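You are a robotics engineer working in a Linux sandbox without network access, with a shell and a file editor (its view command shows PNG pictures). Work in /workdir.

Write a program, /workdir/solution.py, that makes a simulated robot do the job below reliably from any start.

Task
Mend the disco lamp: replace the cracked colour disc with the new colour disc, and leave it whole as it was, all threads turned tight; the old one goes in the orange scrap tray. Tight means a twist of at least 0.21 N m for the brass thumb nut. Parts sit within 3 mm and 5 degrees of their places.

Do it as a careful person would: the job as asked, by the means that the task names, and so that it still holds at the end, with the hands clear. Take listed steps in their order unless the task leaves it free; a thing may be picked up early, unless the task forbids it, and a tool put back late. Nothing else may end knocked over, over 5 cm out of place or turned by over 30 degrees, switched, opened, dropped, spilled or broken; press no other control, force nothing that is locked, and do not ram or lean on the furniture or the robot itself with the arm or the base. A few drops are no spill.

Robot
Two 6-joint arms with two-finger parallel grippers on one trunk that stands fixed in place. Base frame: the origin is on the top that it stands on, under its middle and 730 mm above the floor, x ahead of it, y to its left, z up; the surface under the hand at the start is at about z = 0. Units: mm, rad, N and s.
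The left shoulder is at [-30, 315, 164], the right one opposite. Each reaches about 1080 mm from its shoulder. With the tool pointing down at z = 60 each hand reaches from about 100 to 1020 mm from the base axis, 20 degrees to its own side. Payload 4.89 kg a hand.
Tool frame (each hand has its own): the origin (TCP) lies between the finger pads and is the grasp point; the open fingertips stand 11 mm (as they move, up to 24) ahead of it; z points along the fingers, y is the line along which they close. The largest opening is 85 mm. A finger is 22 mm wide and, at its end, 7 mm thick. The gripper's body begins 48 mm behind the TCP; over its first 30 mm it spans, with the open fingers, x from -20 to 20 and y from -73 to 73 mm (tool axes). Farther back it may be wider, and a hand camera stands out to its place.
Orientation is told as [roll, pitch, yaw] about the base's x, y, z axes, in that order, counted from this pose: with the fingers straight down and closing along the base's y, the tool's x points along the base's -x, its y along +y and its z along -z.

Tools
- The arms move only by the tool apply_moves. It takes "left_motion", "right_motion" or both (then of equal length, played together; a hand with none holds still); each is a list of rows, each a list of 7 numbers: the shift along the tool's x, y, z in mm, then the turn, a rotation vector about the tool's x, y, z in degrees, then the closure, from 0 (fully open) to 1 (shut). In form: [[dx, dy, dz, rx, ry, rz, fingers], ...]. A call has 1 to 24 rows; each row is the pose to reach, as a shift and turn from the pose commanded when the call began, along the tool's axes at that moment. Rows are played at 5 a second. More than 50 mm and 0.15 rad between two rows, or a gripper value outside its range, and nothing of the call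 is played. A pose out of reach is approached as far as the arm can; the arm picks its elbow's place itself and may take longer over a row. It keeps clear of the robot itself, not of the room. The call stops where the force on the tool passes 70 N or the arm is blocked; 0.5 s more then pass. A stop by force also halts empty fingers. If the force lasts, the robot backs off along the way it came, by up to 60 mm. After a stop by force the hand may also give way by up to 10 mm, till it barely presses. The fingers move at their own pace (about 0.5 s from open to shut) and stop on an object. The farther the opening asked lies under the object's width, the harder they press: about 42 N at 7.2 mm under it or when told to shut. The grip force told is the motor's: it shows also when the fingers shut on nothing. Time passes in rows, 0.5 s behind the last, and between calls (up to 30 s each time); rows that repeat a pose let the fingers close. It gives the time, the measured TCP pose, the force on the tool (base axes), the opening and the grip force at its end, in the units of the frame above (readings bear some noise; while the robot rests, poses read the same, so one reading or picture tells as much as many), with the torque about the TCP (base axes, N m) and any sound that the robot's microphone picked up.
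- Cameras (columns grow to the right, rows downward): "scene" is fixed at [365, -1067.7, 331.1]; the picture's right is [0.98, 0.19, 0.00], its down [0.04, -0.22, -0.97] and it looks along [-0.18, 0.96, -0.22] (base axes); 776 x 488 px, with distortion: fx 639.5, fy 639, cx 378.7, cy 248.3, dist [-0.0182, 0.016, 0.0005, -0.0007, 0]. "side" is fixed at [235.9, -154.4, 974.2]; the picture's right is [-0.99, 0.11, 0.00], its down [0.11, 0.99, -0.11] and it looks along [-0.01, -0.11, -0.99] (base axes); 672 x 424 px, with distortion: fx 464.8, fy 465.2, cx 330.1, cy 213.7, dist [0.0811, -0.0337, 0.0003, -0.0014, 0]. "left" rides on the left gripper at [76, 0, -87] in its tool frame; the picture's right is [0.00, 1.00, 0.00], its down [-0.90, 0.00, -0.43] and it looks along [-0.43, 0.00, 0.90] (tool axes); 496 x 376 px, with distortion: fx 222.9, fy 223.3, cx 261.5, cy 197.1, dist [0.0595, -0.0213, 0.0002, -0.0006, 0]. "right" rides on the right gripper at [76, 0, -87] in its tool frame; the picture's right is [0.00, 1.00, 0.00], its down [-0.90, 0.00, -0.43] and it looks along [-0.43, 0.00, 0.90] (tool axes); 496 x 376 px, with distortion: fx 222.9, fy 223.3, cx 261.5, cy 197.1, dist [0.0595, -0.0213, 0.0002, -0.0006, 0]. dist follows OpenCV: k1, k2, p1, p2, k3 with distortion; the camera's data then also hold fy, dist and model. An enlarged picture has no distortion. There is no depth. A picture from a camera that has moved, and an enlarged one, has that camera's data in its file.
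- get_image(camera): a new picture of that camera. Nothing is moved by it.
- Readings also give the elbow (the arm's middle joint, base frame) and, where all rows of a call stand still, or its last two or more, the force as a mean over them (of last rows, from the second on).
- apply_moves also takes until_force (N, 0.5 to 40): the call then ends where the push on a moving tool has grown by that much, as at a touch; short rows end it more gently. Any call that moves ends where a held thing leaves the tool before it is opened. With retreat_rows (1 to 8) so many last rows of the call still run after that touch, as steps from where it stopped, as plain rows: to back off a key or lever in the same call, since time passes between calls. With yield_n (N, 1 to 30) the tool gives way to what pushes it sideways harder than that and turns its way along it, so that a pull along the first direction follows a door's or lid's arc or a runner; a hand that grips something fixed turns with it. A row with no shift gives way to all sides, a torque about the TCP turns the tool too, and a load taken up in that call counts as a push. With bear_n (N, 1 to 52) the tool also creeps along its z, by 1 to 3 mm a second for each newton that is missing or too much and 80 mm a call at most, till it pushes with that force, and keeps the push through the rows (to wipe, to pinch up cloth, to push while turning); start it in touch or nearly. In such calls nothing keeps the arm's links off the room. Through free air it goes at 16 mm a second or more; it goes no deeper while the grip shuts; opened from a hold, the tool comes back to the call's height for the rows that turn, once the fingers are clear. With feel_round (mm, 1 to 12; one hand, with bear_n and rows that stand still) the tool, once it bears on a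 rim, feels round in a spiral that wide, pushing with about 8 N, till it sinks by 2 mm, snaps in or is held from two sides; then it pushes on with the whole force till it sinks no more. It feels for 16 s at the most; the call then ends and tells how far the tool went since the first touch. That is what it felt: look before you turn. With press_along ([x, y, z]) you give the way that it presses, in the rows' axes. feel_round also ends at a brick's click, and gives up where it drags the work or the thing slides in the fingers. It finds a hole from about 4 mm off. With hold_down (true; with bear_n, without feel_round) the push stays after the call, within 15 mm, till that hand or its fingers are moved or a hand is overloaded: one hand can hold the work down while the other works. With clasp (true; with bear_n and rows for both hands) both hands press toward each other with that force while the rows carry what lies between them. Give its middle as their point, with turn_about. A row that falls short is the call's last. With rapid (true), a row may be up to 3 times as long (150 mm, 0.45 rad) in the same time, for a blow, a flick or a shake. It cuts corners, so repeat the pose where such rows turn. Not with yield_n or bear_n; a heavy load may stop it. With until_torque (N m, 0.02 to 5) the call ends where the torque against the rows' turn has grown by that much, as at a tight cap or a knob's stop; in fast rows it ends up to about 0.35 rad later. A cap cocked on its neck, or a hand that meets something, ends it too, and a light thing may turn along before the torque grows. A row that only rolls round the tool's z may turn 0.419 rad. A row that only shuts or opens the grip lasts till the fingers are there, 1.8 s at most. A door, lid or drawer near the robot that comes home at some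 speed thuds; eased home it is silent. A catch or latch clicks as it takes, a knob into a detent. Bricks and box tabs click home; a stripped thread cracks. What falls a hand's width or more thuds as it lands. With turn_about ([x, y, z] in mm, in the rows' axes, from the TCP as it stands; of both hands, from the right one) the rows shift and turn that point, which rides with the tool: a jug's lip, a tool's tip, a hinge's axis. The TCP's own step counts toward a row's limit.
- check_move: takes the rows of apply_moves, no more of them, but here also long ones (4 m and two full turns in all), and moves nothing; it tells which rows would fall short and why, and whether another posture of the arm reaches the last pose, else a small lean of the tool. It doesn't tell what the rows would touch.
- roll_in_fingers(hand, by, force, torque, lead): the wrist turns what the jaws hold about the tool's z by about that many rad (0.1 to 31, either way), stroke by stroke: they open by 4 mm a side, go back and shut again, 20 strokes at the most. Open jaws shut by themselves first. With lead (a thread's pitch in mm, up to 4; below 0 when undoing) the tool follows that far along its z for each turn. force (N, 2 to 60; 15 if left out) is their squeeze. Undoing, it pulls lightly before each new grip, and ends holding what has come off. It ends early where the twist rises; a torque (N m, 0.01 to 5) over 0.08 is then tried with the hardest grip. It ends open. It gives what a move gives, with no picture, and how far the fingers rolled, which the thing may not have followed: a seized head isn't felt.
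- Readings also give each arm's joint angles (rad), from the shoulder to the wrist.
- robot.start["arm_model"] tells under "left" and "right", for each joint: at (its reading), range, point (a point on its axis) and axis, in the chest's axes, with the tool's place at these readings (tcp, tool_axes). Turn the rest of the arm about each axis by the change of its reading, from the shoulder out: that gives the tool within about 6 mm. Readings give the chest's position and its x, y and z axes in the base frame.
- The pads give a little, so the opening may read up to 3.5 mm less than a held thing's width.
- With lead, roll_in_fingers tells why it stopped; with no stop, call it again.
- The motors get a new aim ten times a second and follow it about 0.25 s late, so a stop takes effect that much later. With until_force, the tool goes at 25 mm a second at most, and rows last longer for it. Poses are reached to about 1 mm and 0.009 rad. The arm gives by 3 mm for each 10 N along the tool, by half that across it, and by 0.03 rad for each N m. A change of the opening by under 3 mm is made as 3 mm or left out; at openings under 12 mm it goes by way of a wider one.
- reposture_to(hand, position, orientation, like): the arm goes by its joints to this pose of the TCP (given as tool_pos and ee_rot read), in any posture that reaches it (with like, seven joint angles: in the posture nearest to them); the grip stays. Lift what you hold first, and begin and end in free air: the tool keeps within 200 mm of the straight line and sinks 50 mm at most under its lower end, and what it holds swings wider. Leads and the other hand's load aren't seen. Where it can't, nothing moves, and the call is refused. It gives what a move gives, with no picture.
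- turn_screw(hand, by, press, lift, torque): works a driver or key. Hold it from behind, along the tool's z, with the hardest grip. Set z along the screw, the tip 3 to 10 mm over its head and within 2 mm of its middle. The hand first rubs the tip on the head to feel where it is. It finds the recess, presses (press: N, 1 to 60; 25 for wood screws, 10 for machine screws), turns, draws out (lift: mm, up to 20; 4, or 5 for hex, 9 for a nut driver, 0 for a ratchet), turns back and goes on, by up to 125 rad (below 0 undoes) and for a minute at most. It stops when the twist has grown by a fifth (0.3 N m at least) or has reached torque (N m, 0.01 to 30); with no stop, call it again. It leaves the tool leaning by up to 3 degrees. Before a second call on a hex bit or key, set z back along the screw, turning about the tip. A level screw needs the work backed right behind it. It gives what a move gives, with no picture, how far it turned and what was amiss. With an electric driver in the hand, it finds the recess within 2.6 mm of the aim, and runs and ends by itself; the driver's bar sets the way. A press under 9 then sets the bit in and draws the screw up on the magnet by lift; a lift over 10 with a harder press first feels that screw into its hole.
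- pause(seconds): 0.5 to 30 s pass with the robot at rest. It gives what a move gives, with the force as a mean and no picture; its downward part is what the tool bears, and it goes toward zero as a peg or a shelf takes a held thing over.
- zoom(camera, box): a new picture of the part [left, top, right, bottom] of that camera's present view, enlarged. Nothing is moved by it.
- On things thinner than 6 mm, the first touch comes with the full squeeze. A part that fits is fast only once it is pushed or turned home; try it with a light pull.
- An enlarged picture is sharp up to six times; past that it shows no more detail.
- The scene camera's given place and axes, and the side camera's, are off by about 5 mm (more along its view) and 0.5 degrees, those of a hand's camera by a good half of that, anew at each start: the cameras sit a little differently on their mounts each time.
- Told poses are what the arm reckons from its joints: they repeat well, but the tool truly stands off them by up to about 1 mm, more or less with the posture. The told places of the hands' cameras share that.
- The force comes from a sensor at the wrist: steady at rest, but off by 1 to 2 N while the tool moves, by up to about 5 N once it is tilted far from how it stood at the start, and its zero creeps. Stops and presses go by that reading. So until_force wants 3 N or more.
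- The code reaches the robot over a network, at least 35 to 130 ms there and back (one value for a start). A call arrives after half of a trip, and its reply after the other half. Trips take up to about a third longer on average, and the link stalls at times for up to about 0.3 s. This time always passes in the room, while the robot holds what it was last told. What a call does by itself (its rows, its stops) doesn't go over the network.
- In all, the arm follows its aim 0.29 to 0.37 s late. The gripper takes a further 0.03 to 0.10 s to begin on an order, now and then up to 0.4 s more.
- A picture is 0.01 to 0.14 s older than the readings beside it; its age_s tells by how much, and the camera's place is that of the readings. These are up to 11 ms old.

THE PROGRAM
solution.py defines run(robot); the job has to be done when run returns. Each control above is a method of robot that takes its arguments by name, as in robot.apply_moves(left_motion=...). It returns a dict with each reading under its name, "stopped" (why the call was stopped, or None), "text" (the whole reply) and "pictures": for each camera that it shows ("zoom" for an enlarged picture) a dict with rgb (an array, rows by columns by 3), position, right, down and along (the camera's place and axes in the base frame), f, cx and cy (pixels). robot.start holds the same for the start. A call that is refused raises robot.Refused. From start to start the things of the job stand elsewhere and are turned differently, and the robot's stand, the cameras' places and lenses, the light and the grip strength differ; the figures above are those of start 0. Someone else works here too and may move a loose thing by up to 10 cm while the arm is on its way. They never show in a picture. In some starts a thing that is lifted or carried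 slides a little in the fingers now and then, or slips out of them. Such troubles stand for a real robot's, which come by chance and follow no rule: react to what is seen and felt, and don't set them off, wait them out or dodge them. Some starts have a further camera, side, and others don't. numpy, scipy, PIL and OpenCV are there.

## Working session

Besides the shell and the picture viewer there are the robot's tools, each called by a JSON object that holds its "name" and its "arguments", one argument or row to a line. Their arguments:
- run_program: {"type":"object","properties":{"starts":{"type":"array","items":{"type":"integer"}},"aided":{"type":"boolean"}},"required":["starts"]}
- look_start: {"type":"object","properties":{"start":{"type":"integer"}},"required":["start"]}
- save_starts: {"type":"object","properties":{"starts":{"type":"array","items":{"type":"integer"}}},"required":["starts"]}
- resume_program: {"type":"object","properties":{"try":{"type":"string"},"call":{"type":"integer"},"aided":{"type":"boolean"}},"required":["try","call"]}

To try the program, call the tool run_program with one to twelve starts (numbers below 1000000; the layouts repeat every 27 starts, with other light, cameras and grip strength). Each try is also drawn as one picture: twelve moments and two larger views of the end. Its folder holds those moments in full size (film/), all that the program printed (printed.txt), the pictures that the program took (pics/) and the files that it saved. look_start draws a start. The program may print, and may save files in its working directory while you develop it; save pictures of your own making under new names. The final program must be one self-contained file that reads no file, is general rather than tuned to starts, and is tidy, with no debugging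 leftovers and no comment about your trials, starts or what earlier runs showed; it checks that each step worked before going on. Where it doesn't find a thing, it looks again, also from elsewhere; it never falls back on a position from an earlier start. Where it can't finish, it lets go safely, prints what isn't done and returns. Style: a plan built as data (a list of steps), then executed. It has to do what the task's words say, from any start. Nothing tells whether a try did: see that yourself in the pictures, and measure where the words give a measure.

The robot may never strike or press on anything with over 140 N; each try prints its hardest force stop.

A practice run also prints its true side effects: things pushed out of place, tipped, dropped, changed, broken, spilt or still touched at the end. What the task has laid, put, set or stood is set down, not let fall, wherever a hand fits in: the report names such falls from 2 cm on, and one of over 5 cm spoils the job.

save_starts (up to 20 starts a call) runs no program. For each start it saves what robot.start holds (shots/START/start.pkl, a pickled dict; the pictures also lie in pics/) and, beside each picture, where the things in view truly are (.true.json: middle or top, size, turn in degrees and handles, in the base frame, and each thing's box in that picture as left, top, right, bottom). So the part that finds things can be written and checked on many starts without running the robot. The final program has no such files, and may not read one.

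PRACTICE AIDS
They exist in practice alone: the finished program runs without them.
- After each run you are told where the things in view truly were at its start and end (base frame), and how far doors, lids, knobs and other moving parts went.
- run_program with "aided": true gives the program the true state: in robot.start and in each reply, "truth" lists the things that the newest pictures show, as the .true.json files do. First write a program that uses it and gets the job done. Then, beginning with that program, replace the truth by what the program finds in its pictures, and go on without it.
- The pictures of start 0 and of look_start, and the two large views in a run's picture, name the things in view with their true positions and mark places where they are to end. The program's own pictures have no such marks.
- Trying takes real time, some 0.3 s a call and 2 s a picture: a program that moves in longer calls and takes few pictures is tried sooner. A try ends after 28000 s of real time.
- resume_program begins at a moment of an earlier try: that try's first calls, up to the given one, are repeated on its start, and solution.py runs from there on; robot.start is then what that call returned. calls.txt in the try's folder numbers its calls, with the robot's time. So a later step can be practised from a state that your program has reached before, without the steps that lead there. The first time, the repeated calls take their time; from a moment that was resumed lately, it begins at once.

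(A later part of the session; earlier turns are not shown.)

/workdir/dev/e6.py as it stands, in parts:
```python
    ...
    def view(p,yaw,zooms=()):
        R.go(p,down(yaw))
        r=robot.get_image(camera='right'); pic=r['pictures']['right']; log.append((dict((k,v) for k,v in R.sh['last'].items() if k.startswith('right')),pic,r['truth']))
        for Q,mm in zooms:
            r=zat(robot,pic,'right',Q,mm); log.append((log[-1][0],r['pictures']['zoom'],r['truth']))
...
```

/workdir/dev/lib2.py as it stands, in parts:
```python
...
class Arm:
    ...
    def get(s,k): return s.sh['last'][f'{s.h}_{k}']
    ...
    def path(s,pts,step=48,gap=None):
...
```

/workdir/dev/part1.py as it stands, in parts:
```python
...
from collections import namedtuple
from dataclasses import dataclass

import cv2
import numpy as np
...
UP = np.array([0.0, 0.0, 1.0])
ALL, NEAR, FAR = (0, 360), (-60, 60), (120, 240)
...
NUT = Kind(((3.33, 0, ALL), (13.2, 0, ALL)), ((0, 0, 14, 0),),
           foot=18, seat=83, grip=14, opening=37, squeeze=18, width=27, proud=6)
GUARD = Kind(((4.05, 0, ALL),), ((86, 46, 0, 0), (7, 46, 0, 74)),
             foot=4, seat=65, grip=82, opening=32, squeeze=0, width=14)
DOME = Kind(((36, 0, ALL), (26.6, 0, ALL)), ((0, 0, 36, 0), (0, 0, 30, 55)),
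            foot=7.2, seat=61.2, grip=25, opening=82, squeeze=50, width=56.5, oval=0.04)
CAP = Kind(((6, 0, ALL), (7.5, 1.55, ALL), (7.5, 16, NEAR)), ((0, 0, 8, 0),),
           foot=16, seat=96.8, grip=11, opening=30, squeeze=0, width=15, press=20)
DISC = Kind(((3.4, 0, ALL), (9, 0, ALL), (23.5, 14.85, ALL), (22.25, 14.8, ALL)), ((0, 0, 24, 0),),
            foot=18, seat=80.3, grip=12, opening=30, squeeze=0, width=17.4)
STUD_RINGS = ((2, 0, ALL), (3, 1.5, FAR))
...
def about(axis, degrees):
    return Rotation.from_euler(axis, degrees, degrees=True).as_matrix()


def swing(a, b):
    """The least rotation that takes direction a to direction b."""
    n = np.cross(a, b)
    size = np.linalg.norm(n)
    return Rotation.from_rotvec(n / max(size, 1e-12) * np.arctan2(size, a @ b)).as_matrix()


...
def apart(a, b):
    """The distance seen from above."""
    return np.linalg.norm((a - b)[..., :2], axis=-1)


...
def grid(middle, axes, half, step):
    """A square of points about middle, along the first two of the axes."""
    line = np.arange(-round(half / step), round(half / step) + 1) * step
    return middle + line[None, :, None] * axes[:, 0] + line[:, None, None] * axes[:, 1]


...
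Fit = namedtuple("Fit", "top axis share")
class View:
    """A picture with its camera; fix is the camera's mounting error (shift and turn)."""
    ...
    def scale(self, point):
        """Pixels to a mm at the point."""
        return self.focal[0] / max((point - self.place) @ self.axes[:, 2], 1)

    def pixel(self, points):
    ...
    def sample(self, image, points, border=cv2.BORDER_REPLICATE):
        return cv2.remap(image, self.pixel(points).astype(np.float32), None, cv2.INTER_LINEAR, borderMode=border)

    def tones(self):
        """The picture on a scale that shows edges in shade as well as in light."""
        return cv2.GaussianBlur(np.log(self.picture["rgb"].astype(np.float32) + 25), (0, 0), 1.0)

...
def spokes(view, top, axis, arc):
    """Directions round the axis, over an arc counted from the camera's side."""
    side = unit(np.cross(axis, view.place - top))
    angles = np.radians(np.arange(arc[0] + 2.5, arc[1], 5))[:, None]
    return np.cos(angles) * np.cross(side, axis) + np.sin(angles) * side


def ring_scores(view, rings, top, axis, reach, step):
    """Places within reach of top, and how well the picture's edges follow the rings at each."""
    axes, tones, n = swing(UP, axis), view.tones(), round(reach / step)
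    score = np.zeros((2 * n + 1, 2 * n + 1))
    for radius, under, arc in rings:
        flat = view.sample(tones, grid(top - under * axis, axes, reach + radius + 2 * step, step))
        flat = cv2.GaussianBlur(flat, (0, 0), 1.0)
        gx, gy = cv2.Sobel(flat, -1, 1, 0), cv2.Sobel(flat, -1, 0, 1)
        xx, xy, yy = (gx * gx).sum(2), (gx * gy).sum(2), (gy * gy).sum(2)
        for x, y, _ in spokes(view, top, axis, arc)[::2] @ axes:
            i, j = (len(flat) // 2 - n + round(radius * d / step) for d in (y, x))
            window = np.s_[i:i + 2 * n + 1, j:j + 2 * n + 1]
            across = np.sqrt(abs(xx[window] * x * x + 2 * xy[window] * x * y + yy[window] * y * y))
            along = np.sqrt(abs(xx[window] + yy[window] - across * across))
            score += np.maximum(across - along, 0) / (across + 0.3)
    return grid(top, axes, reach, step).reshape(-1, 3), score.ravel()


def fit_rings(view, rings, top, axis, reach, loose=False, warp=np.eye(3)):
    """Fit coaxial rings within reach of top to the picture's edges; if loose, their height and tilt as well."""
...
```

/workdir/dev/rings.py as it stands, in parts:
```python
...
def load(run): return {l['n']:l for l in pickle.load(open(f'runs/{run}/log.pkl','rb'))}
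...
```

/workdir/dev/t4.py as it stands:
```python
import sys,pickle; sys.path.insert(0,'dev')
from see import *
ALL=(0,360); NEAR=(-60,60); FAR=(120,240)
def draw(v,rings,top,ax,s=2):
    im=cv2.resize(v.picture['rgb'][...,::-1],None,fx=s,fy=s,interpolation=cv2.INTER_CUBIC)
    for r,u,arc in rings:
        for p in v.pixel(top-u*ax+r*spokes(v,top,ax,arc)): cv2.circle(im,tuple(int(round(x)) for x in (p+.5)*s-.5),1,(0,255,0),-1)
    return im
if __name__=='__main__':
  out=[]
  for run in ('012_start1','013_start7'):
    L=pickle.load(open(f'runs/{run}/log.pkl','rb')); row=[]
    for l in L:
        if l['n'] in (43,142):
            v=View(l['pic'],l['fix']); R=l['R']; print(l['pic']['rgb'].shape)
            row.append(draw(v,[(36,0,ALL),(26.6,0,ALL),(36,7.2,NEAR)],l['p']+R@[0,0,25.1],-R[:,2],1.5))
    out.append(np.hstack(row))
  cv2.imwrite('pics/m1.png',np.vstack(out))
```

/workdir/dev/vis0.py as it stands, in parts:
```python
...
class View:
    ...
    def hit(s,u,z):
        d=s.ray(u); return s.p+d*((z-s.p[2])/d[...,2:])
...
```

View /workdir/pics/m1.png

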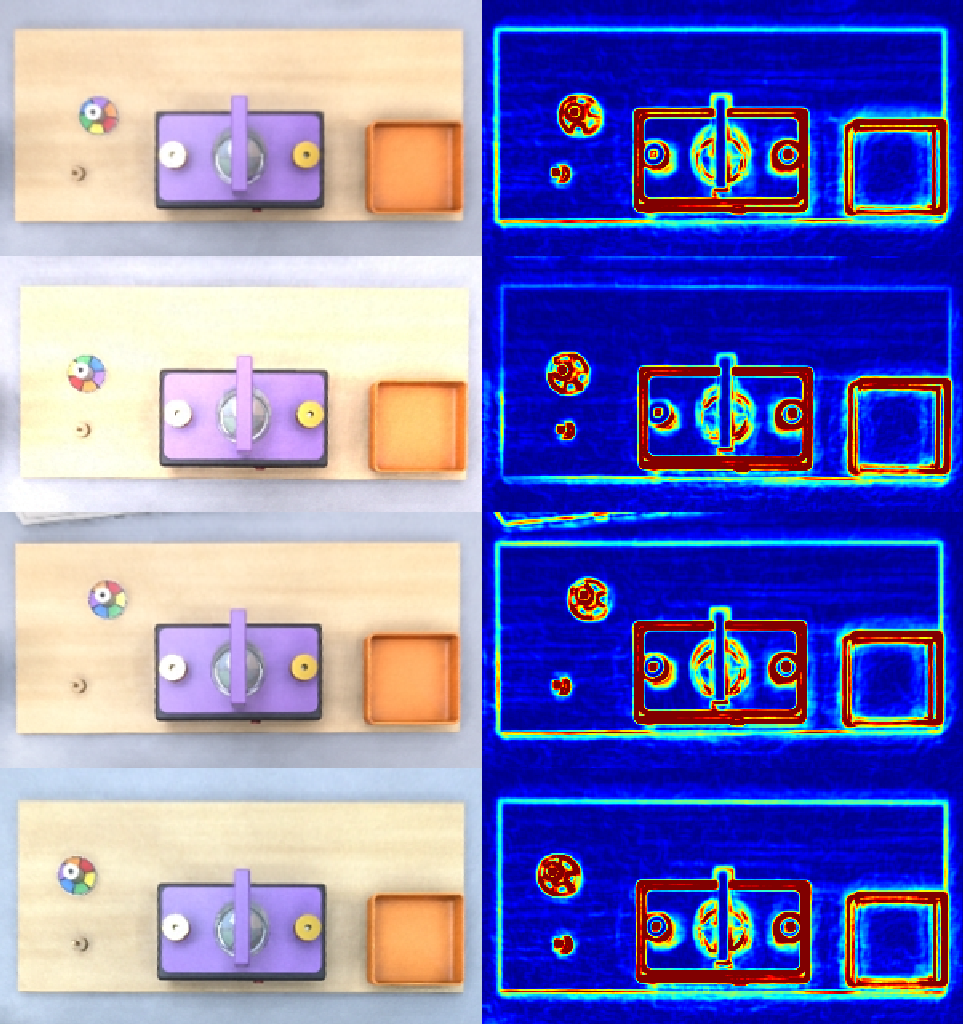

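```bash
cd /workdir && cat > dev/t9.py <<'E'
import sys,pickle,time,json,glob; sys.path.insert(0,'dev')
from part1 import *
np.set_printoptions(precision=1,suppress=True,linewidth=200)
def tr(l,name):
    ts=[t for t in l['truth'] or [] if name in t['name']]
    return ts
K={'nut':(NUT,'thumb'),'dome':(DOME,'prism'),'cap':(CAP,'cap'),'old':(DISC,'cracked'),'new':(DISC,'new col')}
for run in ('012_start1','013_start7'):
    print(run)
    for l in pickle.load(open(f'runs/{run}/log.pkl','rb')):
        w=l['tag'].split()
        if 'fy' in l['pic'] or w[0] not in K or l['tag']=='nut on': continue
        k,name=K[w[0]]; v=View(l['pic'],l['fix']); ts=tr(l,name)
        if not ts: continue
        t=min(ts,key=lambda t:apart(np.array(t['centre']),l['p'])); p=np.array([*t['centre'][:2],t['foot_top_z'][0]+k.foot]); R=l['R']
        held='held' in w; warp=np.eye(3)-held*k.oval*np.outer(R[:,1],R[:,1])
        t0=time.time(); a=fit_rings(v,k.rings,p+[3,-2,0],UP,8,warp=warp); b=fit_rings(v,k.rings,p+[3,-2,2],UP,8,True,warp=warp)
        wrong={n:round(fit_rings(v,o.rings,p,UP,8,True).share,2) for n,o in (('nut',NUT),('cap',CAP),('disc',DISC),('dome',DOME)) if o is not k}
        print(l['n'],l['tag'],f"dz {l['p'][2]-p[2]:.0f}",(a.top-p)@R,f'{a.share:.2f} | loose',(b.top-p)@R,np.degrees(b.axis@R)[:2],f'{b.share:.2f}','wrong',max(wrong.values()),max(wrong,key=wrong.get))
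E
python3 dev/t9.py
```

```text
012_start1
8 nut parked dz 60 [-0.7 -1.   0. ] 0.90 | loose [-0.4 -1.  -0.5] [-0.4 -0.2] 0.91 wrong 0.35 disc
32 dome on dz 98 [-1.  -0.5  0. ] 0.86 | loose [-0.9 -0.5 -0.1] [-0. -0.] 0.87 wrong 0.3 cap
37 dome on dz 24 [-0.8 -0.4 -0. ] 0.82 | loose [-0.9 -0.4  0.2] [0.1 0.1] 0.83 wrong 0.35 cap
39 dome held dz 25 [-0.6 -0.8  0. ] 0.54 | loose [-0.  -0.8 -1.1] [-0.9 -0.2] 0.72 wrong 0.33 nut
43 dome held dz 25 [-0.3 -0.2  0. ] 0.72 | loose [ 0.2 -0.3 -0.9] [-0.9 -0.3] 0.78 wrong 0.43 cap
51 dome parked dz 95 [ 0.2 -0.7  0. ] 1.00 | loose [ 0.  -0.7  0.3] [-0.1 -0.1] 0.99 wrong 0.2 cap
54 cap on dz 48 [-0.7 -0.5  0. ] 0.70 | loose [-0.3 -0.5 -0.8] [ 0.2 -0.1] 0.68 wrong 0.31 nut
55 cap on dz 48 [-0.7 -0.5  0. ] 0.86 | loose [-0.7 -0.5  0.1] [-0.1 -0. ] 0.85 wrong 0.31 nut
59 cap held dz 11 [-0.7 -0.4  0. ] 0.74 | loose [-0.9 -0.4  0.2] [-0.4  0.1] 0.80 wrong 0.33 nut
67 cap held dz 11 [-0.3 -0.4 -0. ] 0.70 | loose [-0.8 -0.4  0.6] [-0.3  0. ] 0.77 wrong 0.28 nut
75 cap parked dz 56 [-0.1  1.   0. ] 0.99 | loose [-0.3  1.   0.5] [-0.2  0.1] 1.00 wrong 0.35 nut
78 old on dz 55 [-0.9 -0.5 -0. ] 0.62 | loose [-0.8 -0.5  0. ] [ 0.5 -0. ] 0.63 wrong 0.38 nut
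81 old held dz 12 [-0.8 -1.  -0. ] 0.53 | loose [-1.1 -1.   0.5] [0.2 0.1] 0.55 wrong 0.47 nut
85 old held dz 13 [-0.6 -0.2 -0. ] 0.67 | loose [-0.6 -0.2  0.1] [0.3 0.2] 0.66 wrong 0.55 nut
107 new dz 58 [-0.7 -0.9  0. ] 0.93 | loose [-0.8 -0.9  0.2] [ 0.3 -0.3] 0.93 wrong 0.62 nut
111 new held dz 12 [-1.  -0.6 -0. ] 0.66 | loose [-0.4 -0.6 -0.8] [ 1.8 -0.2] 0.60 wrong 0.49 nut
114 new held dz 12 [-0.5 -0.6  0. ] 0.62 | loose [-0.4 -0.6 -0.1] [ 0.1 -0.2] 0.60 wrong 0.54 nut
119 new on dz 56 [-0.8  0.2 -0. ] 0.75 | loose [-0.4  0.1 -0.6] [ 1.3 -0.6] 0.68 wrong 0.42 nut
124 cap held dz 11 [-1.  -0.2  0. ] 0.68 | loose [-1.5 -0.2  0.7] [-0.3 -0.3] 0.75 wrong 0.38 nut
127 cap held dz 11 [-1.1 -0.4  0. ] 0.71 | loose [-1.3 -0.5  0.3] [-0.4 -0.5] 0.75 wrong 0.28 nut
137 cap on dz 51 [-1.  -0.6  0. ] 0.87 | loose [-0.9 -0.6 -0.1] [-0.3 -0.1] 0.85 wrong 0.37 nut
142 dome held dz 26 [-0.7 -0.7 -0. ] 0.69 | loose [-0.  -0.7 -1.1] [-0.7  0.2] 0.77 wrong 0.54 cap
147 dome on dz 95 [-0.6 -0.7 -0. ] 0.84 | loose [-0.6 -0.7  0. ] [-0.2 -0. ] 0.83 wrong 0.34 cap
164 nut parked dz 60 [-0.5 -0.7  0. ] 0.92 | loose [-0.5 -0.7 -0.1] [-0.3  0. ] 0.92 wrong 0.34 disc
168 nut held dz 14 [-0.6 -0.3 -0. ] 0.85 | loose [-1.4 -0.3  1.1] [ 0.2 -0. ] 0.90 wrong 0.37 disc
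228 nut parked dz 60 [-0.5 -0.8 -0. ] 0.90 | loose [-0.5 -0.8  0. ] [-0.3  0.3] 0.90 wrong 0.34 disc
232 nut held dz 14 [-0.3 -0.3 -0. ] 0.91 | loose [-0.2 -0.3 -0.2] [-0.8  0.2] 0.92 wrong 0.37 disc
013_start7
8 nut parked dz 60 [-0.5 -0.3  0. ] 0.90 | loose [-0.3 -0.3 -0.3] [-0.4 -0.1] 0.90 wrong 0.36 disc
32 dome on dz 99 [-1.   0.3  0. ] 0.90 | loose [-0.8  0.3 -0.4] [-0.4 -0.1] 0.91 wrong 0.4 nut
37 dome on dz 25 [-0.9  0.2 -0. ] 0.81 | loose [-0.8  0.2 -0.3] [-0.1  0.1] 0.81 wrong 0.35 nut
39 dome held dz 25 [-1.1 -0.7  0. ] 0.65 | loose [-0.7 -0.6 -0.8] [-0.8  0.1] 0.69 wrong 0.38 nut
43 dome held dz 26 [-1.2 -0.6  0. ] 0.65 | loose [-0.6 -0.5 -1.1] [-0.6 -0.1] 0.74 wrong 0.43 cap
51 dome parked dz 95 [-0.9 -0.4  0. ] 0.97 | loose [-0.9 -0.3 -0.1] [-0.3 -0. ] 0.97 wrong 0.3 cap
54 cap on dz 48 [-0.9  0.3  0. ] 0.71 | loose [-0.5  0.3 -0.9] [-0.5 -0.2] 0.71 wrong 0.36 nut
55 cap on dz 48 [-1.   0.3  0. ] 0.81 | loose [-0.8  0.3 -0.5] [-0.6 -0.1] 0.84 wrong 0.28 disc
59 cap held dz 10 [-1.5  0.2 -0. ] 0.71 | loose [-1.1  0.2 -0.6] [-0.4  0. ] 0.74 wrong 0.33 nut
67 cap held dz 11 [-1.4 -0.   0. ] 0.68 | loose [-1.5 -0.   0.1] [-0.7 -0.1] 0.72 wrong 0.35 nut
75 cap parked dz 56 [-0.2  0.6  0. ] 0.98 | loose [-0.1  0.6 -0.3] [-0.7  0.1] 1.00 wrong 0.4 nut
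78 old on dz 55 [-1.   0.3  0. ] 0.61 | loose [-0.6  0.3 -1. ] [ 0.6 -0.2] 0.62 wrong 0.37 nut
81 old held dz 12 [-1.3 -0.1 -0. ] 0.57 | loose [-1.2 -0.2 -0.2] [-0.1 -0.4] 0.59 wrong 0.4 nut
85 old held dz 12 [-1.4 -0.6 -0. ] 0.65 | loose [-1.  -0.6 -0.5] [-0.1 -0.3] 0.68 wrong 0.59 nut
107 new dz 58 [-1.9  0.8 -0. ] 0.94 | loose [-1.6  0.8 -0.6] [ 0.1 -0.2] 0.94 wrong 0.51 nut
111 new held dz 12 [-2.1  0.6 -0. ] 0.59 | loose [-1.5  0.7 -0.8] [-0.  -0.7] 0.70 wrong 0.58 nut
114 new held dz 12 [-1.4 -0.6 -0. ] 0.59 | loose [-0.8 -0.6 -0.8] [-0.1 -0.6] 0.67 wrong 0.56 nut
119 new on dz 57 [-0.8  0.4  0. ] 0.72 | loose [-0.5  0.4 -0.7] [ 0.4 -0.3] 0.66 wrong 0.37 nut
124 cap held dz 10 [-1.   0.2  0. ] 0.70 | loose [-1.2  0.2  0.3] [-0.6  0.3] 0.74 wrong 0.34 nut
127 cap held dz 10 [-1.7  0.4  0. ] 0.68 | loose [-1.6  0.4 -0.2] [-0.6  0.2] 0.70 wrong 0.35 nut
137 cap on dz 51 [-1.1  0.4  0. ] 0.80 | loose [-0.9  0.4 -0.6] [-0.7 -0.2] 0.85 wrong 0.34 nut
142 dome held dz 26 [-0.6 -0.2  0. ] 0.77 | loose [ 0.6 -0.2  0.4] [ 3.3 -0. ] 0.41 wrong 0.4 cap
147 dome on dz 95 [-0.1 -0.3  0. ] 0.90 | loose [-0.1 -0.3  0. ] [-0.7 -0.4] 0.90 wrong 0.37 cap
164 nut parked dz 60 [-0.7  0.3 -0. ] 0.92 | loose [-0.6  0.3 -0.2] [-0.   0.5] 0.95 wrong 0.41 disc
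168 nut held dz 14 [-1.4 -0.4 -0. ] 0.89 | loose [-1.5 -0.4  0.1] [-0.1  0. ] 0.89 wrong 0.41 disc
224 nut parked dz 60 [-0.6 -0.2 -0. ] 0.85 | loose [-0.3 -0.2 -0.8] [-0.5  0. ] 0.88 wrong 0.4 disc
228 nut held dz 14 [-1.3 -0.1  0. ] 0.92 | loose [-0.8 -0.1 -0.8] [-0.5 -0.4] 0.95 wrong 0.36 disc
```

```bash
cd /workdir && python3 - <<'E'
import pickle
for run in ('009_start13','009_start3'):
    L=pickle.load(open(f'runs/{run}/log.pkl','rb'))
    print(run,list(L[0].keys()))
    for l in L:
        t=[t for t in l.get('truth') or [] if 'new' in t['name']]
        print(l['tag'],'z' if 'fy' not in l['pic'] else 'F',l['pic']['position'].round(),round(l['pic']['f']),t and (t[0]['centre'],t[0]['tilt'],t[0]['foot_top_z'],t[0].get('box')))
E
```

```text
Traceback (most recent call last):
  File "<stdin>", line 4, in <module>
AttributeError: 'list' object has no attribute 'keys'
```

```bash
cd /workdir && python3 - <<'E'
import pickle
for run in ('009_start13','009_start3'):
    L=pickle.load(open(f'runs/{run}/log.pkl','rb'))
    print(run,type(L),len(L),[len(x) for x in L][:3])
    for A in L:
      if not A or not isinstance(A[0],dict): print([type(x) for x in A]); continue
      for l in A:
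        t=[t for t in l.get('truth') or [] if 'new' in t['name']]
        if t and 'fy' not in l['pic']: print(l.get('n'),l['tag'],l['pic']['position'].round(),round(l['pic']['f']),t and (t[0]['centre'],t[0]['tilt'],t[0]['foot_top_z'],t[0].get('box')))
E
```

```text
009_start13 <class 'tuple'> 2 [25, 24]
[<class 'tuple'>, <class 'tuple'>, <class 'tuple'>, <class 'tuple'>, <class 'tuple'>, <class 'tuple'>, <class 'tuple'>, <class 'tuple'>, <class 'tuple'>, <class 'tuple'>, <class 'tuple'>, <class 'tuple'>, <class 'tuple'>, <class 'tuple'>, <class 'tuple'>, <class 'tuple'>, <class 'tuple'>, <class 'tuple'>, <class 'tuple'>, <class 'tuple'>, <class 'tuple'>, <class 'tuple'>, <class 'tuple'>, <class 'tuple'>, <class 'tuple'>]
[<class 'tuple'>, <class 'tuple'>, <class 'tuple'>, <class 'tuple'>, <class 'tuple'>, <class 'tuple'>, <class 'tuple'>, <class 'tuple'>, <class 'tuple'>, <class 'tuple'>, <class 'tuple'>, <class 'tuple'>, <class 'tuple'>, <class 'tuple'>, <class 'tuple'>, <class 'tuple'>, <class 'tuple'>, <class 'tuple'>, <class 'tuple'>, <class 'tuple'>, <class 'tuple'>, <class 'tuple'>, <class 'tuple'>, <class 'tuple'>]
009_start3 <class 'tuple'> 2 [25, 24]
[<class 'tuple'>, <class 'tuple'>, <class 'tuple'>, <class 'tuple'>, <class 'tuple'>, <class 'tuple'>, <class 'tuple'>, <class 'tuple'>, <class 'tuple'>, <class 'tuple'>, <class 'tuple'>, <class 'tuple'>, <class 'tuple'>, <class 'tuple'>, <class 'tuple'>, <class 'tuple'>, <class 'tuple'>, <class 'tuple'>, <class 'tuple'>, <class 'tuple'>, <class 'tuple'>, <class 'tuple'>, <class 'tuple'>, <class 'tuple'>, <class 'tuple'>]
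[<class 'tuple'>, <class 'tuple'>, <class 'tuple'>, <class 'tuple'>, <class 'tuple'>, <class 'tuple'>, <class 'tuple'>, <class 'tuple'>, <class 'tuple'>, <class 'tuple'>, <class 'tuple'>, <class 'tuple'>, <class 'tuple'>, <class 'tuple'>, <class 'tuple'>, <class 'tuple'>, <class 'tuple'>, <class 'tuple'>, <class 'tuple'>, <class 'tuple'>, <class 'tuple'>, <class 'tuple'>, <class 'tuple'>, <class 'tuple'>]
```

```bash
cd /workdir && cat > dev/t10.py <<'E'
import sys,pickle,time,json,glob; sys.path.insert(0,'dev')
from part1 import *
from t4 import draw
np.set_printoptions(precision=1,suppress=True,linewidth=200)
ims=[]
for run,c in (('009_start13',(-180,-28)),('009_start3',(-179,-30))):
    p=np.array([262,-262,0])+about('z',-45)@[*c,30]
    for f in sorted(glob.glob(f'runs/{run}/pics/*zoom.json')):
        pic=json.load(open(f)); pic={k:np.array(v) if isinstance(v,list) else v for k,v in pic.items()}; pic['rgb']=cv2.imread(f[:-4]+'png')[...,::-1]
        v=View(pic); u=v.pixel(p)
        if abs(u[0]-248)<120 and abs(u[1]-188)<100 and v.scale(p)>2.5:
            t=time.time()
            a=fit_rings(v,DISC.rings,p-[0,0,3],UP,14)
            G=[(p-[0,0,3],UP)]+[(p,about('z',a_)@about('x',9)@UP) for a_ in range(0,360,60)]
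            fits=[fit_rings(v,DISC.rings,*g,14,True) for g in G]; b=max(fits,key=lambda f:f.share)
            print(run,f[-13:],v.place,round(v.scale(p),1),f'fixed {a.share:.2f} loose',[round(float(x.share),2) for x in fits],b.top-p,np.degrees(b.axis)[:2],round(time.time()-t,1))
            ims.append(draw(v,DISC.rings,b.top,b.axis,1))
cv2.imwrite('pics/m1.png',np.hstack(ims[:3]))
E
python3 dev/t10.py
```

```text
009_start13 011_zoom.json [ 208.1 -315.8  286.4] 5.6 fixed 0.23 loose [0.43, 0.86, 0.54, 0.34, 0.32, 0.3, 0.64] [ 2.3 -4.8  3.4] [  0.1 -10.7] 1.1
009_start13 042_zoom.json [ 215.2 -223.4  266.6] 5.7 fixed 0.25 loose [0.57, 0.92, 0.52, 0.3, 0.35, 0.5, 0.55] [ 2.5 -4.5  4.3] [  0.2 -10.6] 1.3
009_start3 011_zoom.json [ 207.  -315.5  286.7] 5.6 fixed 0.31 loose [0.62, 0.88, 0.52, 0.48, 0.28, 0.46, 0.49] [-1.  -2.6 -1.5] [ -0.3 -10.3] 1.3
009_start3 042_zoom.json [ 215.4 -223.3  266.8] 5.7 fixed 0.31 loose [0.56, 0.95, 0.66, 0.42, 0.34, 0.51, 0.58] [-0.8 -2.6 -1.4] [ -0.3 -10.2] 1.2
```

View /workdir/pics/m1.png

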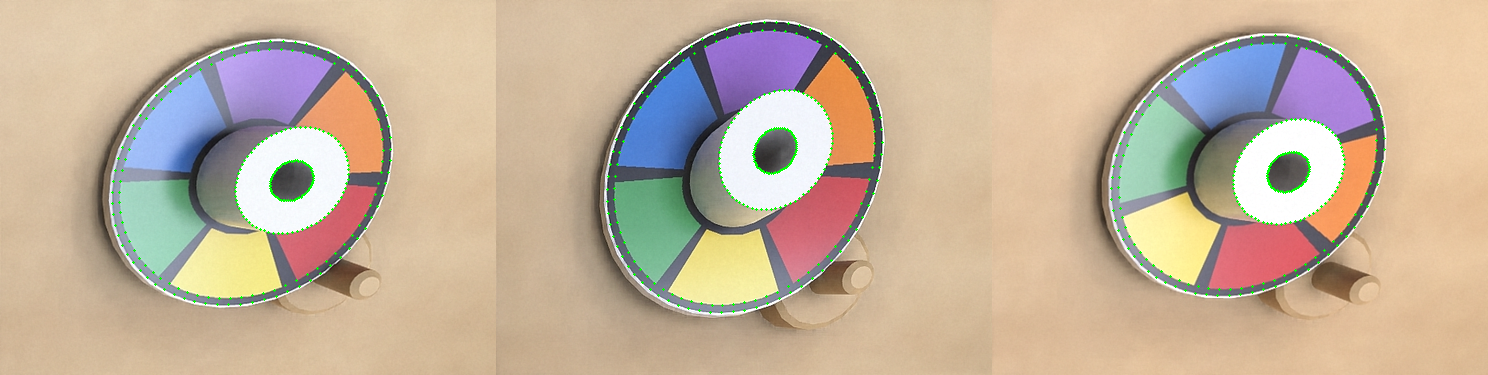

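```bash
cd /workdir && python3 - <<'E'
s=open('dev/part1.py').read()
i=s.index('def ring_scores')
s=s[:i]+'''def ring_scores(view, rings, top, axis, reach, step, warp=np.eye(3)):
    """Places within reach of top, and how well the picture's edges follow the rings at each."""
    axes, n = swing(UP, axis), round(reach / step)
    score = np.zeros((2 * n + 1, 2 * n + 1))
    for radius, under, arc in rings:
        flat = view.sample(view.tones, grid(top - under * axis, warp @ axes, reach + radius + 2 * step, step))
        flat = cv2.GaussianBlur(flat, (0, 0), 1.0)
        gx, gy = cv2.Sobel(flat, -1, 1, 0), cv2.Sobel(flat, -1, 0, 1)
        xx, xy, yy = (gx * gx).sum(2), (gx * gy).sum(2), (gy * gy).sum(2)
        for x, y, _ in spokes(view, top, axis, arc)[::2] @ axes:
            i, j = (len(flat) // 2 - n + round(radius * d / step) for d in (y, x))
            window = np.s_[i:i + 2 * n + 1, j:j + 2 * n + 1]
            across = np.sqrt(abs(xx[window] * x * x + 2 * xy[window] * x * y + yy[window] * y * y))
            along = np.sqrt(abs(xx[window] + yy[window] - across * across))
            score += np.maximum(across - along, 0) / (across + 0.3)
    return grid(top, warp @ axes, reach, step).reshape(-1, 3), score.ravel()


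def fit_rings(view, rings, top, axis, loose, warp):
    """Draw coaxial rings onto the edges next to them; if loose, their height and tilt give as well."""
    axes, scale = swing(UP, axis), view.scale(top)
    ways = [spokes(view, top, axis, arc) for _, _, arc in rings]
    shape = np.vstack([radius * way @ warp - under * axis for (radius, under, _), way in zip(rings, ways)])
    tangents = np.cross(axis, np.vstack(ways))
    near = max(0.15, 0.8 / scale)

    def pose(x):
        tilt = Rotation.from_rotvec(axes[:, :2] @ x[3:] * 4 * loose, degrees=True)
        return top + axes @ (x[:3] * [1, 1, 3 * loose]), tilt.as_matrix()

    def outline(x, shift=0):
        place, turn = pose(x)
        return view.pixel(place + (shape + shift) @ turn.T)

    def misses(x):
        return clear * np.sum((outline(x) - edges) * normal, axis=1) / scale

    x = np.zeros(5)
    for span in (0.8, 0.6, 0.5, 0.4, 0.3):
        at = outline(x)
        normal = (outline(x, 0.1 * tangents) - at)[:, ::-1] * [1, -1]
        normal /= np.linalg.norm(normal, axis=1, keepdims=True) + 1e-9
        offsets = np.linspace(-1, 1, 41) * max(span * scale, 3)
        line = at[:, None] + offsets[:, None] * normal[:, None]
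        ahead, behind = (cv2.remap(view.tones, (line + s * normal[:, None]).astype(np.float32), None, cv2.INTER_CUBIC,
                                   borderMode=cv2.BORDER_REPLICATE) for s in (1, -1))
        slope = np.linalg.norm(ahead - behind, axis=2)
        best = slope.argmax(1)
        edges = at + offsets[best, None] * normal
        clear = (best > 0) & (best < 40) & (slope.max(1) > 0.02)
        x = least_squares(lambda x: np.r_[misses(x), x[2:] * near], x, loss="cauchy", f_scale=max(near, span / 4)).x
    place, turn = pose(x)
    met = np.split(clear & (abs(misses(x)) < near), np.cumsum([len(way) for way in ways])[:-1])
    global DBG; DBG=[round(float(r.mean()),2) for r in met]
    return Fit(place, turn @ axis, 1 / np.mean([1 / max(ring.mean(), 0.01) for ring in met]))


def find_rings(view, rings, guesses, reach, warp=np.eye(3)):
    """The best fit within reach of a guess (top, axis). With a single guess, its height and tilt are kept."""
    hits = []
    for top, axis in guesses:
        places, score = ring_scores(view, rings, top, axis, reach, min(0.4, rings[0][0] / 10), warp)
        hits.append((score.max(), places[score.argmax()], axis))
    hits.sort(key=lambda hit: -hit[0])
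    fits = [fit_rings(view, rings, top, axis, len(guesses) > 1, warp) for _, top, axis in hits[:4]]
    return max(fits, key=lambda fit: fit.share)
'''
s=s.replace('''    def tones(self):
        """The picture on''','''    @cached_property
    def tones(self):
        """The picture on''').replace('from dataclasses import dataclass\n','from dataclasses import dataclass\nfrom functools import cached_property\n').replace('oval=0.04','oval=0.032')
open('dev/part1.py','w').write(s)
E
cat > dev/t9.py <<'E'
import sys,pickle,time,json,glob; sys.path.insert(0,'dev')
import part1
from part1 import *
np.set_printoptions(precision=1,suppress=True,linewidth=200)
rng=np.random.default_rng(0)
K={'nut':(NUT,'thumb'),'dome':(DOME,'prism'),'cap':(CAP,'cap'),'old':(DISC,'cracked'),'new':(DISC,'new col')}
for run in sys.argv[1:]:
    for l in pickle.load(open(f'runs/{run}/log.pkl','rb')):
        w=l['tag'].split(); R=l['R']
        if 'fy' in l['pic']: continue
        v=View(l['pic'],l['fix'])
        if w[0]=='stud' or l['tag']=='guard held':
            c=v.place+v.axes@[(248-v.middle[0])/v.focal[0],(188-v.middle[1])/v.focal[0],1]; z=77 if w[0]=='stud' else l['p'][2]-82; p=v.place+(c-v.place)*(z-v.place[2])/(c-v.place)[2]
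            a=find_rings(v,STUD_RINGS if w[0]=='stud' else GUARD.rings,[(p,UP)],8); d=part1.DBG
            print(l['n'],l['tag'],a.top-p,f'{a.share:.2f}',d,'wrong',round(find_rings(v,STUD_RINGS if w[0]=='stud' else GUARD.rings,[(p+R[:,0]*12,UP)],5).share,2)); continue
        if w[0] not in K or l['tag']=='nut on': continue
        k,name=K[w[0]]; ts=[t for t in l['truth'] or [] if name in t['name']]
        if not ts: continue
        t=min(ts,key=lambda t:apart(np.array(t['centre']),l['p'])); p=np.array([*t['centre'][:2],t['foot_top_z'][0]+k.foot])
        held='held' in w; warp=np.eye(3)-held*k.oval*np.outer(R[:,1],R[:,1])
        a=find_rings(v,k.rings,[(p+[3,-2,0],UP)],8,warp); d=part1.DBG
        t0=time.time(); G=[(p+[3,-2,h+2],Rotation.from_rotvec(R[:,1]*(a_+2),degrees=True).apply(UP)) for h in (-8,-4,0,4) for a_ in range(-16,17,4)]; b=find_rings(v,k.rings,G,8,warp); dt=time.time()-t0
        wrong={n:round(find_rings(v,o.rings,G[::4],8).share,2) for n,o in (('nut',NUT),('cap',CAP),('disc',DISC),('dome',DOME)) if o is not k}
        print(l['n'],l['tag'],(a.top-p)@R,f'{a.share:.2f}',d,'| loose',(b.top-a.top)@R,np.degrees(b.axis@R)[:2],f'{b.share:.2f} {dt:.1f}s','wrong',max(wrong.values()),max(wrong,key=wrong.get))
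E
python3 dev/t9.py 013_start7
```

```text
8 nut parked [-0.5 -0.3  0. ] 0.88 [1.0, 0.78] | loose [ 0.1 -0.  -0.3] [-0.4 -0.1] 0.89 0.7s wrong 0.37 cap
11 stud [ 0.1 -0.7  0. ] 0.50 [1.0, 0.33] wrong 0.49
12 stud [ 0.3 -0.2  0. ] 0.50 [1.0, 0.33] wrong 0.33
21 guard held [ 1.7 -2.1  0. ] 0.50 [0.5] wrong 0.17
22 guard held [2.2 2.1 0. ] 0.67 [0.67] wrong 0.06
32 dome on [-1.   0.3  0. ] 0.88 [1.0, 0.79] | loose [ 0.1  0.  -0.3] [-0.3 -0.1] 0.90 1.2s wrong 0.45 cap
34 stud [ 0.4 -1.   0. ] 0.91 [0.9, 0.92] wrong 0.23
35 stud [ 0.2 -0.3  0. ] 0.89 [0.94, 0.83] wrong 0.53
37 dome on [-0.9  0.2 -0. ] 0.82 [0.9, 0.75] | loose [ 0.1 -0.  -0.2] [-0.1  0. ] 0.82 1.1s wrong 0.4 nut
39 dome held [-1.2 -0.6  0. ] 0.67 [0.69, 0.65] | loose [-0.1 -0.   0.2] [-0.  -0.1] 0.68 1.1s wrong 0.38 nut
43 dome held [-1.3 -0.5  0. ] 0.76 [0.71, 0.82] | loose [ 0.1 -0.  -0.2] [-0.  -0.2] 0.77 1.1s wrong 0.55 cap
51 dome parked [-0.9 -0.4  0. ] 0.97 [0.99, 0.96] | loose [-0. -0. -0.] [-0.2 -0.1] 0.98 1.0s wrong 0.36 cap
54 cap on [-0.9  0.3  0. ] 0.72 [0.51, 0.83, 1.0] | loose [ 0.4  0.  -0.8] [-0.5 -0.2] 0.71 0.6s wrong 0.35 nut
55 cap on [-1.   0.3  0. ] 0.89 [0.82, 0.9, 0.96] | loose [ 0.3  0.  -0.5] [-0.6 -0.1] 0.89 0.6s wrong 0.41 nut
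59 cap held [-1.5  0.2 -0. ] 0.80 [0.82, 0.67, 0.96] | loose [ 0.4  0.  -0.6] [-0.4  0. ] 0.77 0.6s wrong 0.46 nut
67 cap held [-1.4 -0.   0. ] 0.66 [0.88, 0.44, 0.88] | loose [-0.1  0.   0.2] [-0.7 -0.1] 0.77 0.5s wrong 0.35 nut
75 cap parked [-0.2  0.6  0. ] 1.00 [1.0, 1.0, 1.0] | loose [ 0.1  0.  -0.3] [-0.7  0.2] 1.00 0.5s wrong 0.47 nut
78 old on [-1.   0.3  0. ] 0.48 [0.65, 0.81, 0.24, 0.78] | loose [ 0.4 -0.  -1. ] [ 0.5 -0.3] 0.57 1.7s wrong 0.38 cap
81 old held [-1.3 -0.1 -0. ] 0.56 [0.67, 0.61, 0.51, 0.49] | loose [ 0.1 -0.  -0.2] [-0.1 -0.3] 0.62 1.7s wrong 0.39 nut
85 old held [-1.4 -0.6 -0. ] 0.61 [0.94, 0.62, 0.5, 0.54] | loose [ 0.3 -0.  -0.5] [-0.1 -0.4] 0.66 1.6s wrong 0.45 nut
97 stud [ 0.6 -1.1  0. ] 0.96 [0.93, 1.0] wrong 0.44
98 stud [ 0.5 -0.2  0. ] 0.92 [0.97, 0.88] wrong 0.41
107 new [-1.9  0.8 -0. ] 0.92 [1.0, 1.0, 0.81, 0.92] | loose [ 0.3 -0.  -0.6] [ 0.1 -0.2] 0.94 1.6s wrong 0.34 nut
111 new held [-2.1  0.6 -0. ] 0.54 [0.94, 0.58, 0.4, 0.47] | loose [ 0.5  0.  -0.8] [-0.1 -0.7] 0.69 1.6s wrong 0.49 nut
114 new held [-1.4 -0.6 -0. ] 0.56 [0.9, 0.54, 0.47, 0.47] | loose [ 0.5  0.  -0.8] [-0.1 -0.6] 0.66 1.6s wrong 0.39 nut
119 new on [-0.8  0.4  0. ] 0.69 [0.54, 0.89, 0.58, 0.88] | loose [ 0.2 -0.  -0.5] [ 0.  -0.2] 0.68 1.8s wrong 0.37 cap
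124 cap held [-1.   0.2  0. ] 0.73 [0.85, 0.51, 1.0] | loose [-0.3  0.   0.4] [-0.6  0.3] 0.77 0.7s wrong 0.41 nut
127 cap held [-1.7  0.4  0. ] 0.72 [0.9, 0.49, 1.0] | loose [ 0.1 -0.  -0.1] [-0.7  0.3] 0.72 0.5s wrong 0.42 nut
137 cap on [-1.1  0.4  0. ] 0.90 [0.82, 0.9, 1.0] | loose [ 0.3  0.  -0.6] [-0.7 -0.2] 0.89 0.7s wrong 0.37 disc
142 dome held [-0.6 -0.2  0. ] 0.75 [0.68, 0.85] | loose [-0.2 -0.   0.3] [-0.3 -0.2] 0.80 1.1s wrong 0.63 cap
147 dome on [-0.1 -0.3  0. ] 0.89 [1.0, 0.81] | loose [-0.   0.   0.1] [-0.6 -0.2] 0.91 1.2s wrong 0.42 cap
155 guard held [ 2.3 -2.4  0. ] 0.47 [0.47] wrong 0.18
156 guard held [2.8 2.3 0. ] 0.56 [0.56] wrong 0.12
161 stud [ 0.3 -0.9  0. ] 0.55 [1.0, 0.38] wrong 0.56
162 stud [ 0.2 -0.4  0. ] 0.50 [1.0, 0.33] wrong 0.36
164 nut parked [-0.7  0.3 -0. ] 0.93 [1.0, 0.88] | loose [ 0.1 -0.  -0.3] [-0.1  0.5] 0.96 0.5s wrong 0.42 cap
168 nut held [-1.4 -0.4 -0. ] 0.88 [1.0, 0.78] | loose [-0.1 -0.   0.2] [0. 0.] 0.88 0.5s wrong 0.37 cap
224 nut parked [-0.6 -0.2 -0. ] 0.85 [1.0, 0.74] | loose [ 0.5 -0.  -0.9] [-0.5 -0. ] 0.91 0.6s wrong 0.38 cap
228 nut held [-1.3 -0.1  0. ] 0.94 [1.0, 0.89] | loose [ 0.5  0.  -0.7] [-0.4 -0.4] 0.96 0.6s wrong 0.44 cap
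```

```bash
cd /workdir && cat > dev/t11.py <<'E'
import sys,pickle; sys.path.insert(0,'dev')
import part1
from part1 import *
from t4 import draw
np.set_printoptions(precision=2,suppress=True,linewidth=200)
rows=[]
for run in ('012_start1','013_start7'):
    L={l['n']:l for l in pickle.load(open(f'runs/{run}/log.pkl','rb'))}; row=[]
    for n in (11,12,34,97,21,22,155):
        l=L[n]; v=View(l['pic'],l['fix']); stud=l['tag']=='stud'
        c=v.place+v.axes@[(248-v.middle[0])/v.focal[0],(188-v.middle[1])/v.focal[0],1]; z=77 if stud else l['p'][2]-82; p=v.place+(c-v.place)*(z-v.place[2])/(c-v.place)[2]
        rings=STUD_RINGS
        if not stud:
            res=[]
            for r in (3.6,3.7,3.8,3.9,4.0,4.1,4.2,4.3):
                rings=((r,0,ALL),(r,4,FAR)); res.append((round(float(find_rings(v,rings,[(p,UP)],8).share),2),r))
            print(n,res); r=max(res)[1]; rings=((r,0,ALL),(r,4,FAR))
        a=find_rings(v,rings,[(p,UP)],8); im=draw(v,rings,a.top,UP,2); u=(v.pixel(a.top)*2).astype(int); h=int(v.scale(p)*2*9)
        im=cv2.copyMakeBorder(im,400,400,400,400,0)[400+u[1]-h:400+u[1]+h,400+u[0]-h:400+u[0]+h]; row.append(cv2.resize(im,(220,220),interpolation=cv2.INTER_AREA))
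    rows.append(np.hstack(row))
cv2.imwrite('pics/m1.png',np.vstack(rows))
E
python3 dev/t11.py
```

```text
21 [(0.4, 3.6), (0.33, 3.7), (0.15, 3.8), (0.7, 3.9), (0.78, 4.0), (0.26, 4.1), (0.47, 4.2), (0.38, 4.3)]
22 [(0.48, 3.6), (0.57, 3.7), (0.2, 3.8), (0.73, 3.9), (0.91, 4.0), (0.54, 4.1), (0.46, 4.2), (0.4, 4.3)]
155 [(0.45, 3.6), (0.02, 3.7), (0.08, 3.8), (0.68, 3.9), (0.53, 4.0), (0.52, 4.1), (0.41, 4.2), (0.39, 4.3)]
21 [(0.5, 3.6), (0.27, 3.7), (0.33, 3.8), (0.94, 3.9), (0.74, 4.0), (0.47, 4.1), (0.52, 4.2), (0.39, 4.3)]
22 [(0.56, 3.6), (0.6, 3.7), (0.67, 3.8), (0.93, 3.9), (0.93, 4.0), (0.69, 4.1), (0.65, 4.2), (0.57, 4.3)]
155 [(0.47, 3.6), (0.26, 3.7), (0.44, 3.8), (0.75, 3.9), (0.58, 4.0), (0.48, 4.1), (0.41, 4.2), (0.4, 4.3)]
```

View /workdir/pics/m1.png

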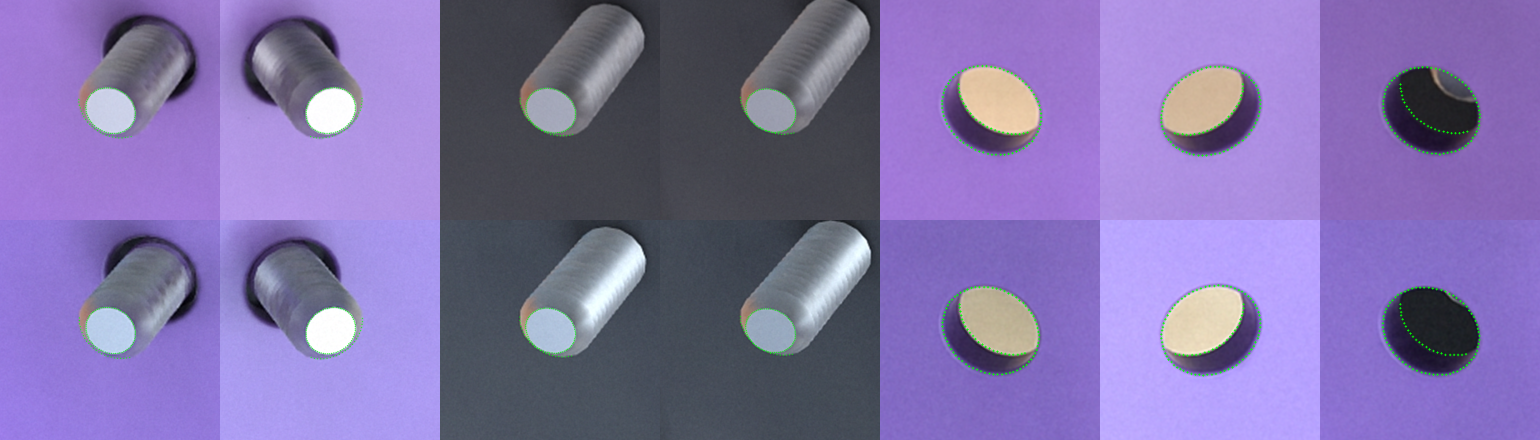

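```bash
cd /workdir && grep -n "check_move" -A3 dev/e*.py | cut -c1-260 | head -20; grep -rhi "short\|reach" runs/0{08,09,10}*/printed.txt | cut -c1-260 | sed -E 's/[0-9]+(\.[0-9]+)?/N/g' | sort | uniq -c | sort -rn | head -6
```

```text
dev/e2.py:6:    return A.r.check_move(**{A.h+'_motion':rows})['text']
dev/e2.py-7-def run(robot):
dev/e2.py-8-    L,R=arms(robot)
dev/e2.py-9-    g=truth(robot.start,'guard')[0]; c=np.array(g['centre'][:2]); a=g['yaw']
      1 go n N t N p [N  N.  N] rot [   N.      N -N] F [-N, -N, -N] T [N, -N, N] w N g N ['right hand out of reach, approached as far as the arm can: row N (row N: joint N at its end (N is at the shoulder); short by N mm and 
      1 go n N t N p [N  N N] rot [  -N    N -N] F [-N, N, N] T [-N, -N, N] w N g N ['right hand out of reach, approached as far as the arm can: row N (row N: joint N at its end (N is at the shoulder); short by N mm and N
      1 back n N t N p [ N.  -N   N] rot [   N.      N -N] F [N, N, N] T [-N, N, N] w N g N ['right hand out of reach, approached as far as the arm can: row N (row N: joint N at its end (N is at the shoulder); short by N mm a
      1 back n N t N p [ N -N  N] rot [  -N    N.   -N] F [-N, N, N] T [-N, -N, N] w N g N ['right hand out of reach, approached as far as the arm can: row N (row N: joint N at its end (N is at the shoulder); short by N mm
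      1 back n N t N p [ N -N   N. ] rot [  -N    N  -N] F [-N, N, N] T [-N, -N, N] w N g N ['right hand out of reach, approached as far as the arm can: row N (row N: joint N at its end (N is at the shoulder); short by N mm
      1 [N, N, N, N, N, N, N] n N t N p [N  N N] rot [  -N     N -N] F [N, N, N] T [-N, N, N] w N g N ['right hand out of reach, approached as far as the arm can: row N (row N: joint N at its end (N is at the shoulder); sho
```

```bash
cd /workdir && for r in runs/00[4-8]*; do grep -hi "short\|reach" $r/printed.txt | cut -c1-420 | head -4; done | head -14; sed -n 10,30p dev/e2.py | cut -c1-220
```

```text
[262, -262, 150] -135 every row is in reach
[262, -262, 150] -90 every row is in reach
[262, -262, 150] -45 every row is in reach
[262, -262, 150] 0 every row is in reach
left hand would fall short: row 1, 2 (row 1: the arm would meet the other arm; short by 25.0 mm and 0.0 rad; another posture of the arm reaches the last pose)
left hand would fall short: row 1, 2 (row 1: the arm would meet the other arm; short by 79.0 mm and 0.035 rad; no clear posture reaches the last pose from here; it does with the tool turned by [-0.192, -0.192, 0.0] rad about the base axes)
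left hand would fall short: row 1, 2 (row 1: the arm would meet the other arm; short by 12.0 mm and 0.0 rad; another posture of the arm reaches the last pose)
left hand would fall short: row 2 (row 2: the arm would meet the other arm; short by 76.0 mm and 0.0 rad; no clear posture reaches the last pose from here; it does with the tool turned by [0.0, 0.262, 0.0] rad about the base axes)
right hand would fall short: row 1, 2 (row 1: the arm would meet the other arm; short by 77.0 mm and 0.0 rad; no clear posture reaches the last pose from here)
right hand would fall short: row 1, 2 (row 1: the arm would meet the other arm; short by 42.0 mm and 0.0 rad; no clear posture reaches the last pose from here; it does with the tool turned by [0.0, 0.524, 0.0] rad about the base axes)
right hand would fall short: row 2 (row 2: the arm would meet the other arm; short by 83.0 mm and 0.0 rad; no clear posture reaches the last pose from here; it does with the tool turned by [-0.192, 0.192, 0.0] rad about the base axes)
right hand would fall short: row 1, 2 (row 1: the arm would meet the other arm; short by 44.0 mm and 0.0 rad; no clear posture reaches the last pose from here; it does with the tool turned by [0.367, 0.367, 0.0] rad about the base axes)
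back n 21 t 259.9 p [ 214.  -215.8   97.4] rot [   0.      0.11 -154.18] F [0.0, 0.4, 0.1] T [-0.04, 0.03, 0.0] w 36.3 g 0.1 ['right hand out of reach, approached as far as the arm can: row 9 (row 9: joint 6 at its end (1 is at the shoulder); short by 1.0 mm and 0.297 rad)']
back n 25 t 271.4 p [ 214.4 -216.6   99. ] rot [  -0.29    0.4  -155.04] F [-0.2, 0.8, 0.2] T [-0.12, -0.03, 0.0] w 35.5 g 0.0 ['right hand out of reach, approached as far as the arm can: row 8 (row 8: joint 6 at its end (1 is at the shoulder); short by 1.0 mm and 0.175 rad)']
    M=Rot.from_euler('z',a,degrees=True).as_matrix()[:2,:2]
    L.go(L.p*[1,1,0]+[0,0,420]); R.go(R.p*[1,1,0]+[0,0,420])
    L.go([420,480,420],down(0)); R.go([420,-480,420],down(0))
    for A in (R,L):
        A.go([*(c+M@[-60,60]),250],down(a+90))
        for l,z in [((x,y),22) for x in(-210,-160) for y in (-55,0,50,105)]+[((0,0),72),((-68,0),75),((68,0),75),((210,-5),22),((175,-5),22),((-100,115),22),((100,115),22),((200,115),22)]:
            p=c+M@l; s=''
            for y in (-45,0,45,90,135,180,225):
                t=path(A,[([*p,160],down(a+y)),([*p,z],down(a+y))])
                s+=' ok ' if 'every row' in t else ' B%s '%t.split('row ')[1][0] if 'body' in t else ' x%s '%t.split('row ')[1][0]
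                if 'every row' not in t and 'body' not in t and y==90: print(t)
            print(A.h,l,p,s)
        A.go([420,480 if A is L else -480,420],down(0))
    for i in range(5): R.jaw(85,1)
    for i in range(5): R.note(robot.apply_moves(right_motion=[[0.3,0,0,0,0,0,0]]))
    for i in range(5): R.note(robot.apply_moves(right_motion=[[0,0,3,0,0,0,0]]*3))
    for i in range(3): R.note(robot.pause(seconds=1))
```

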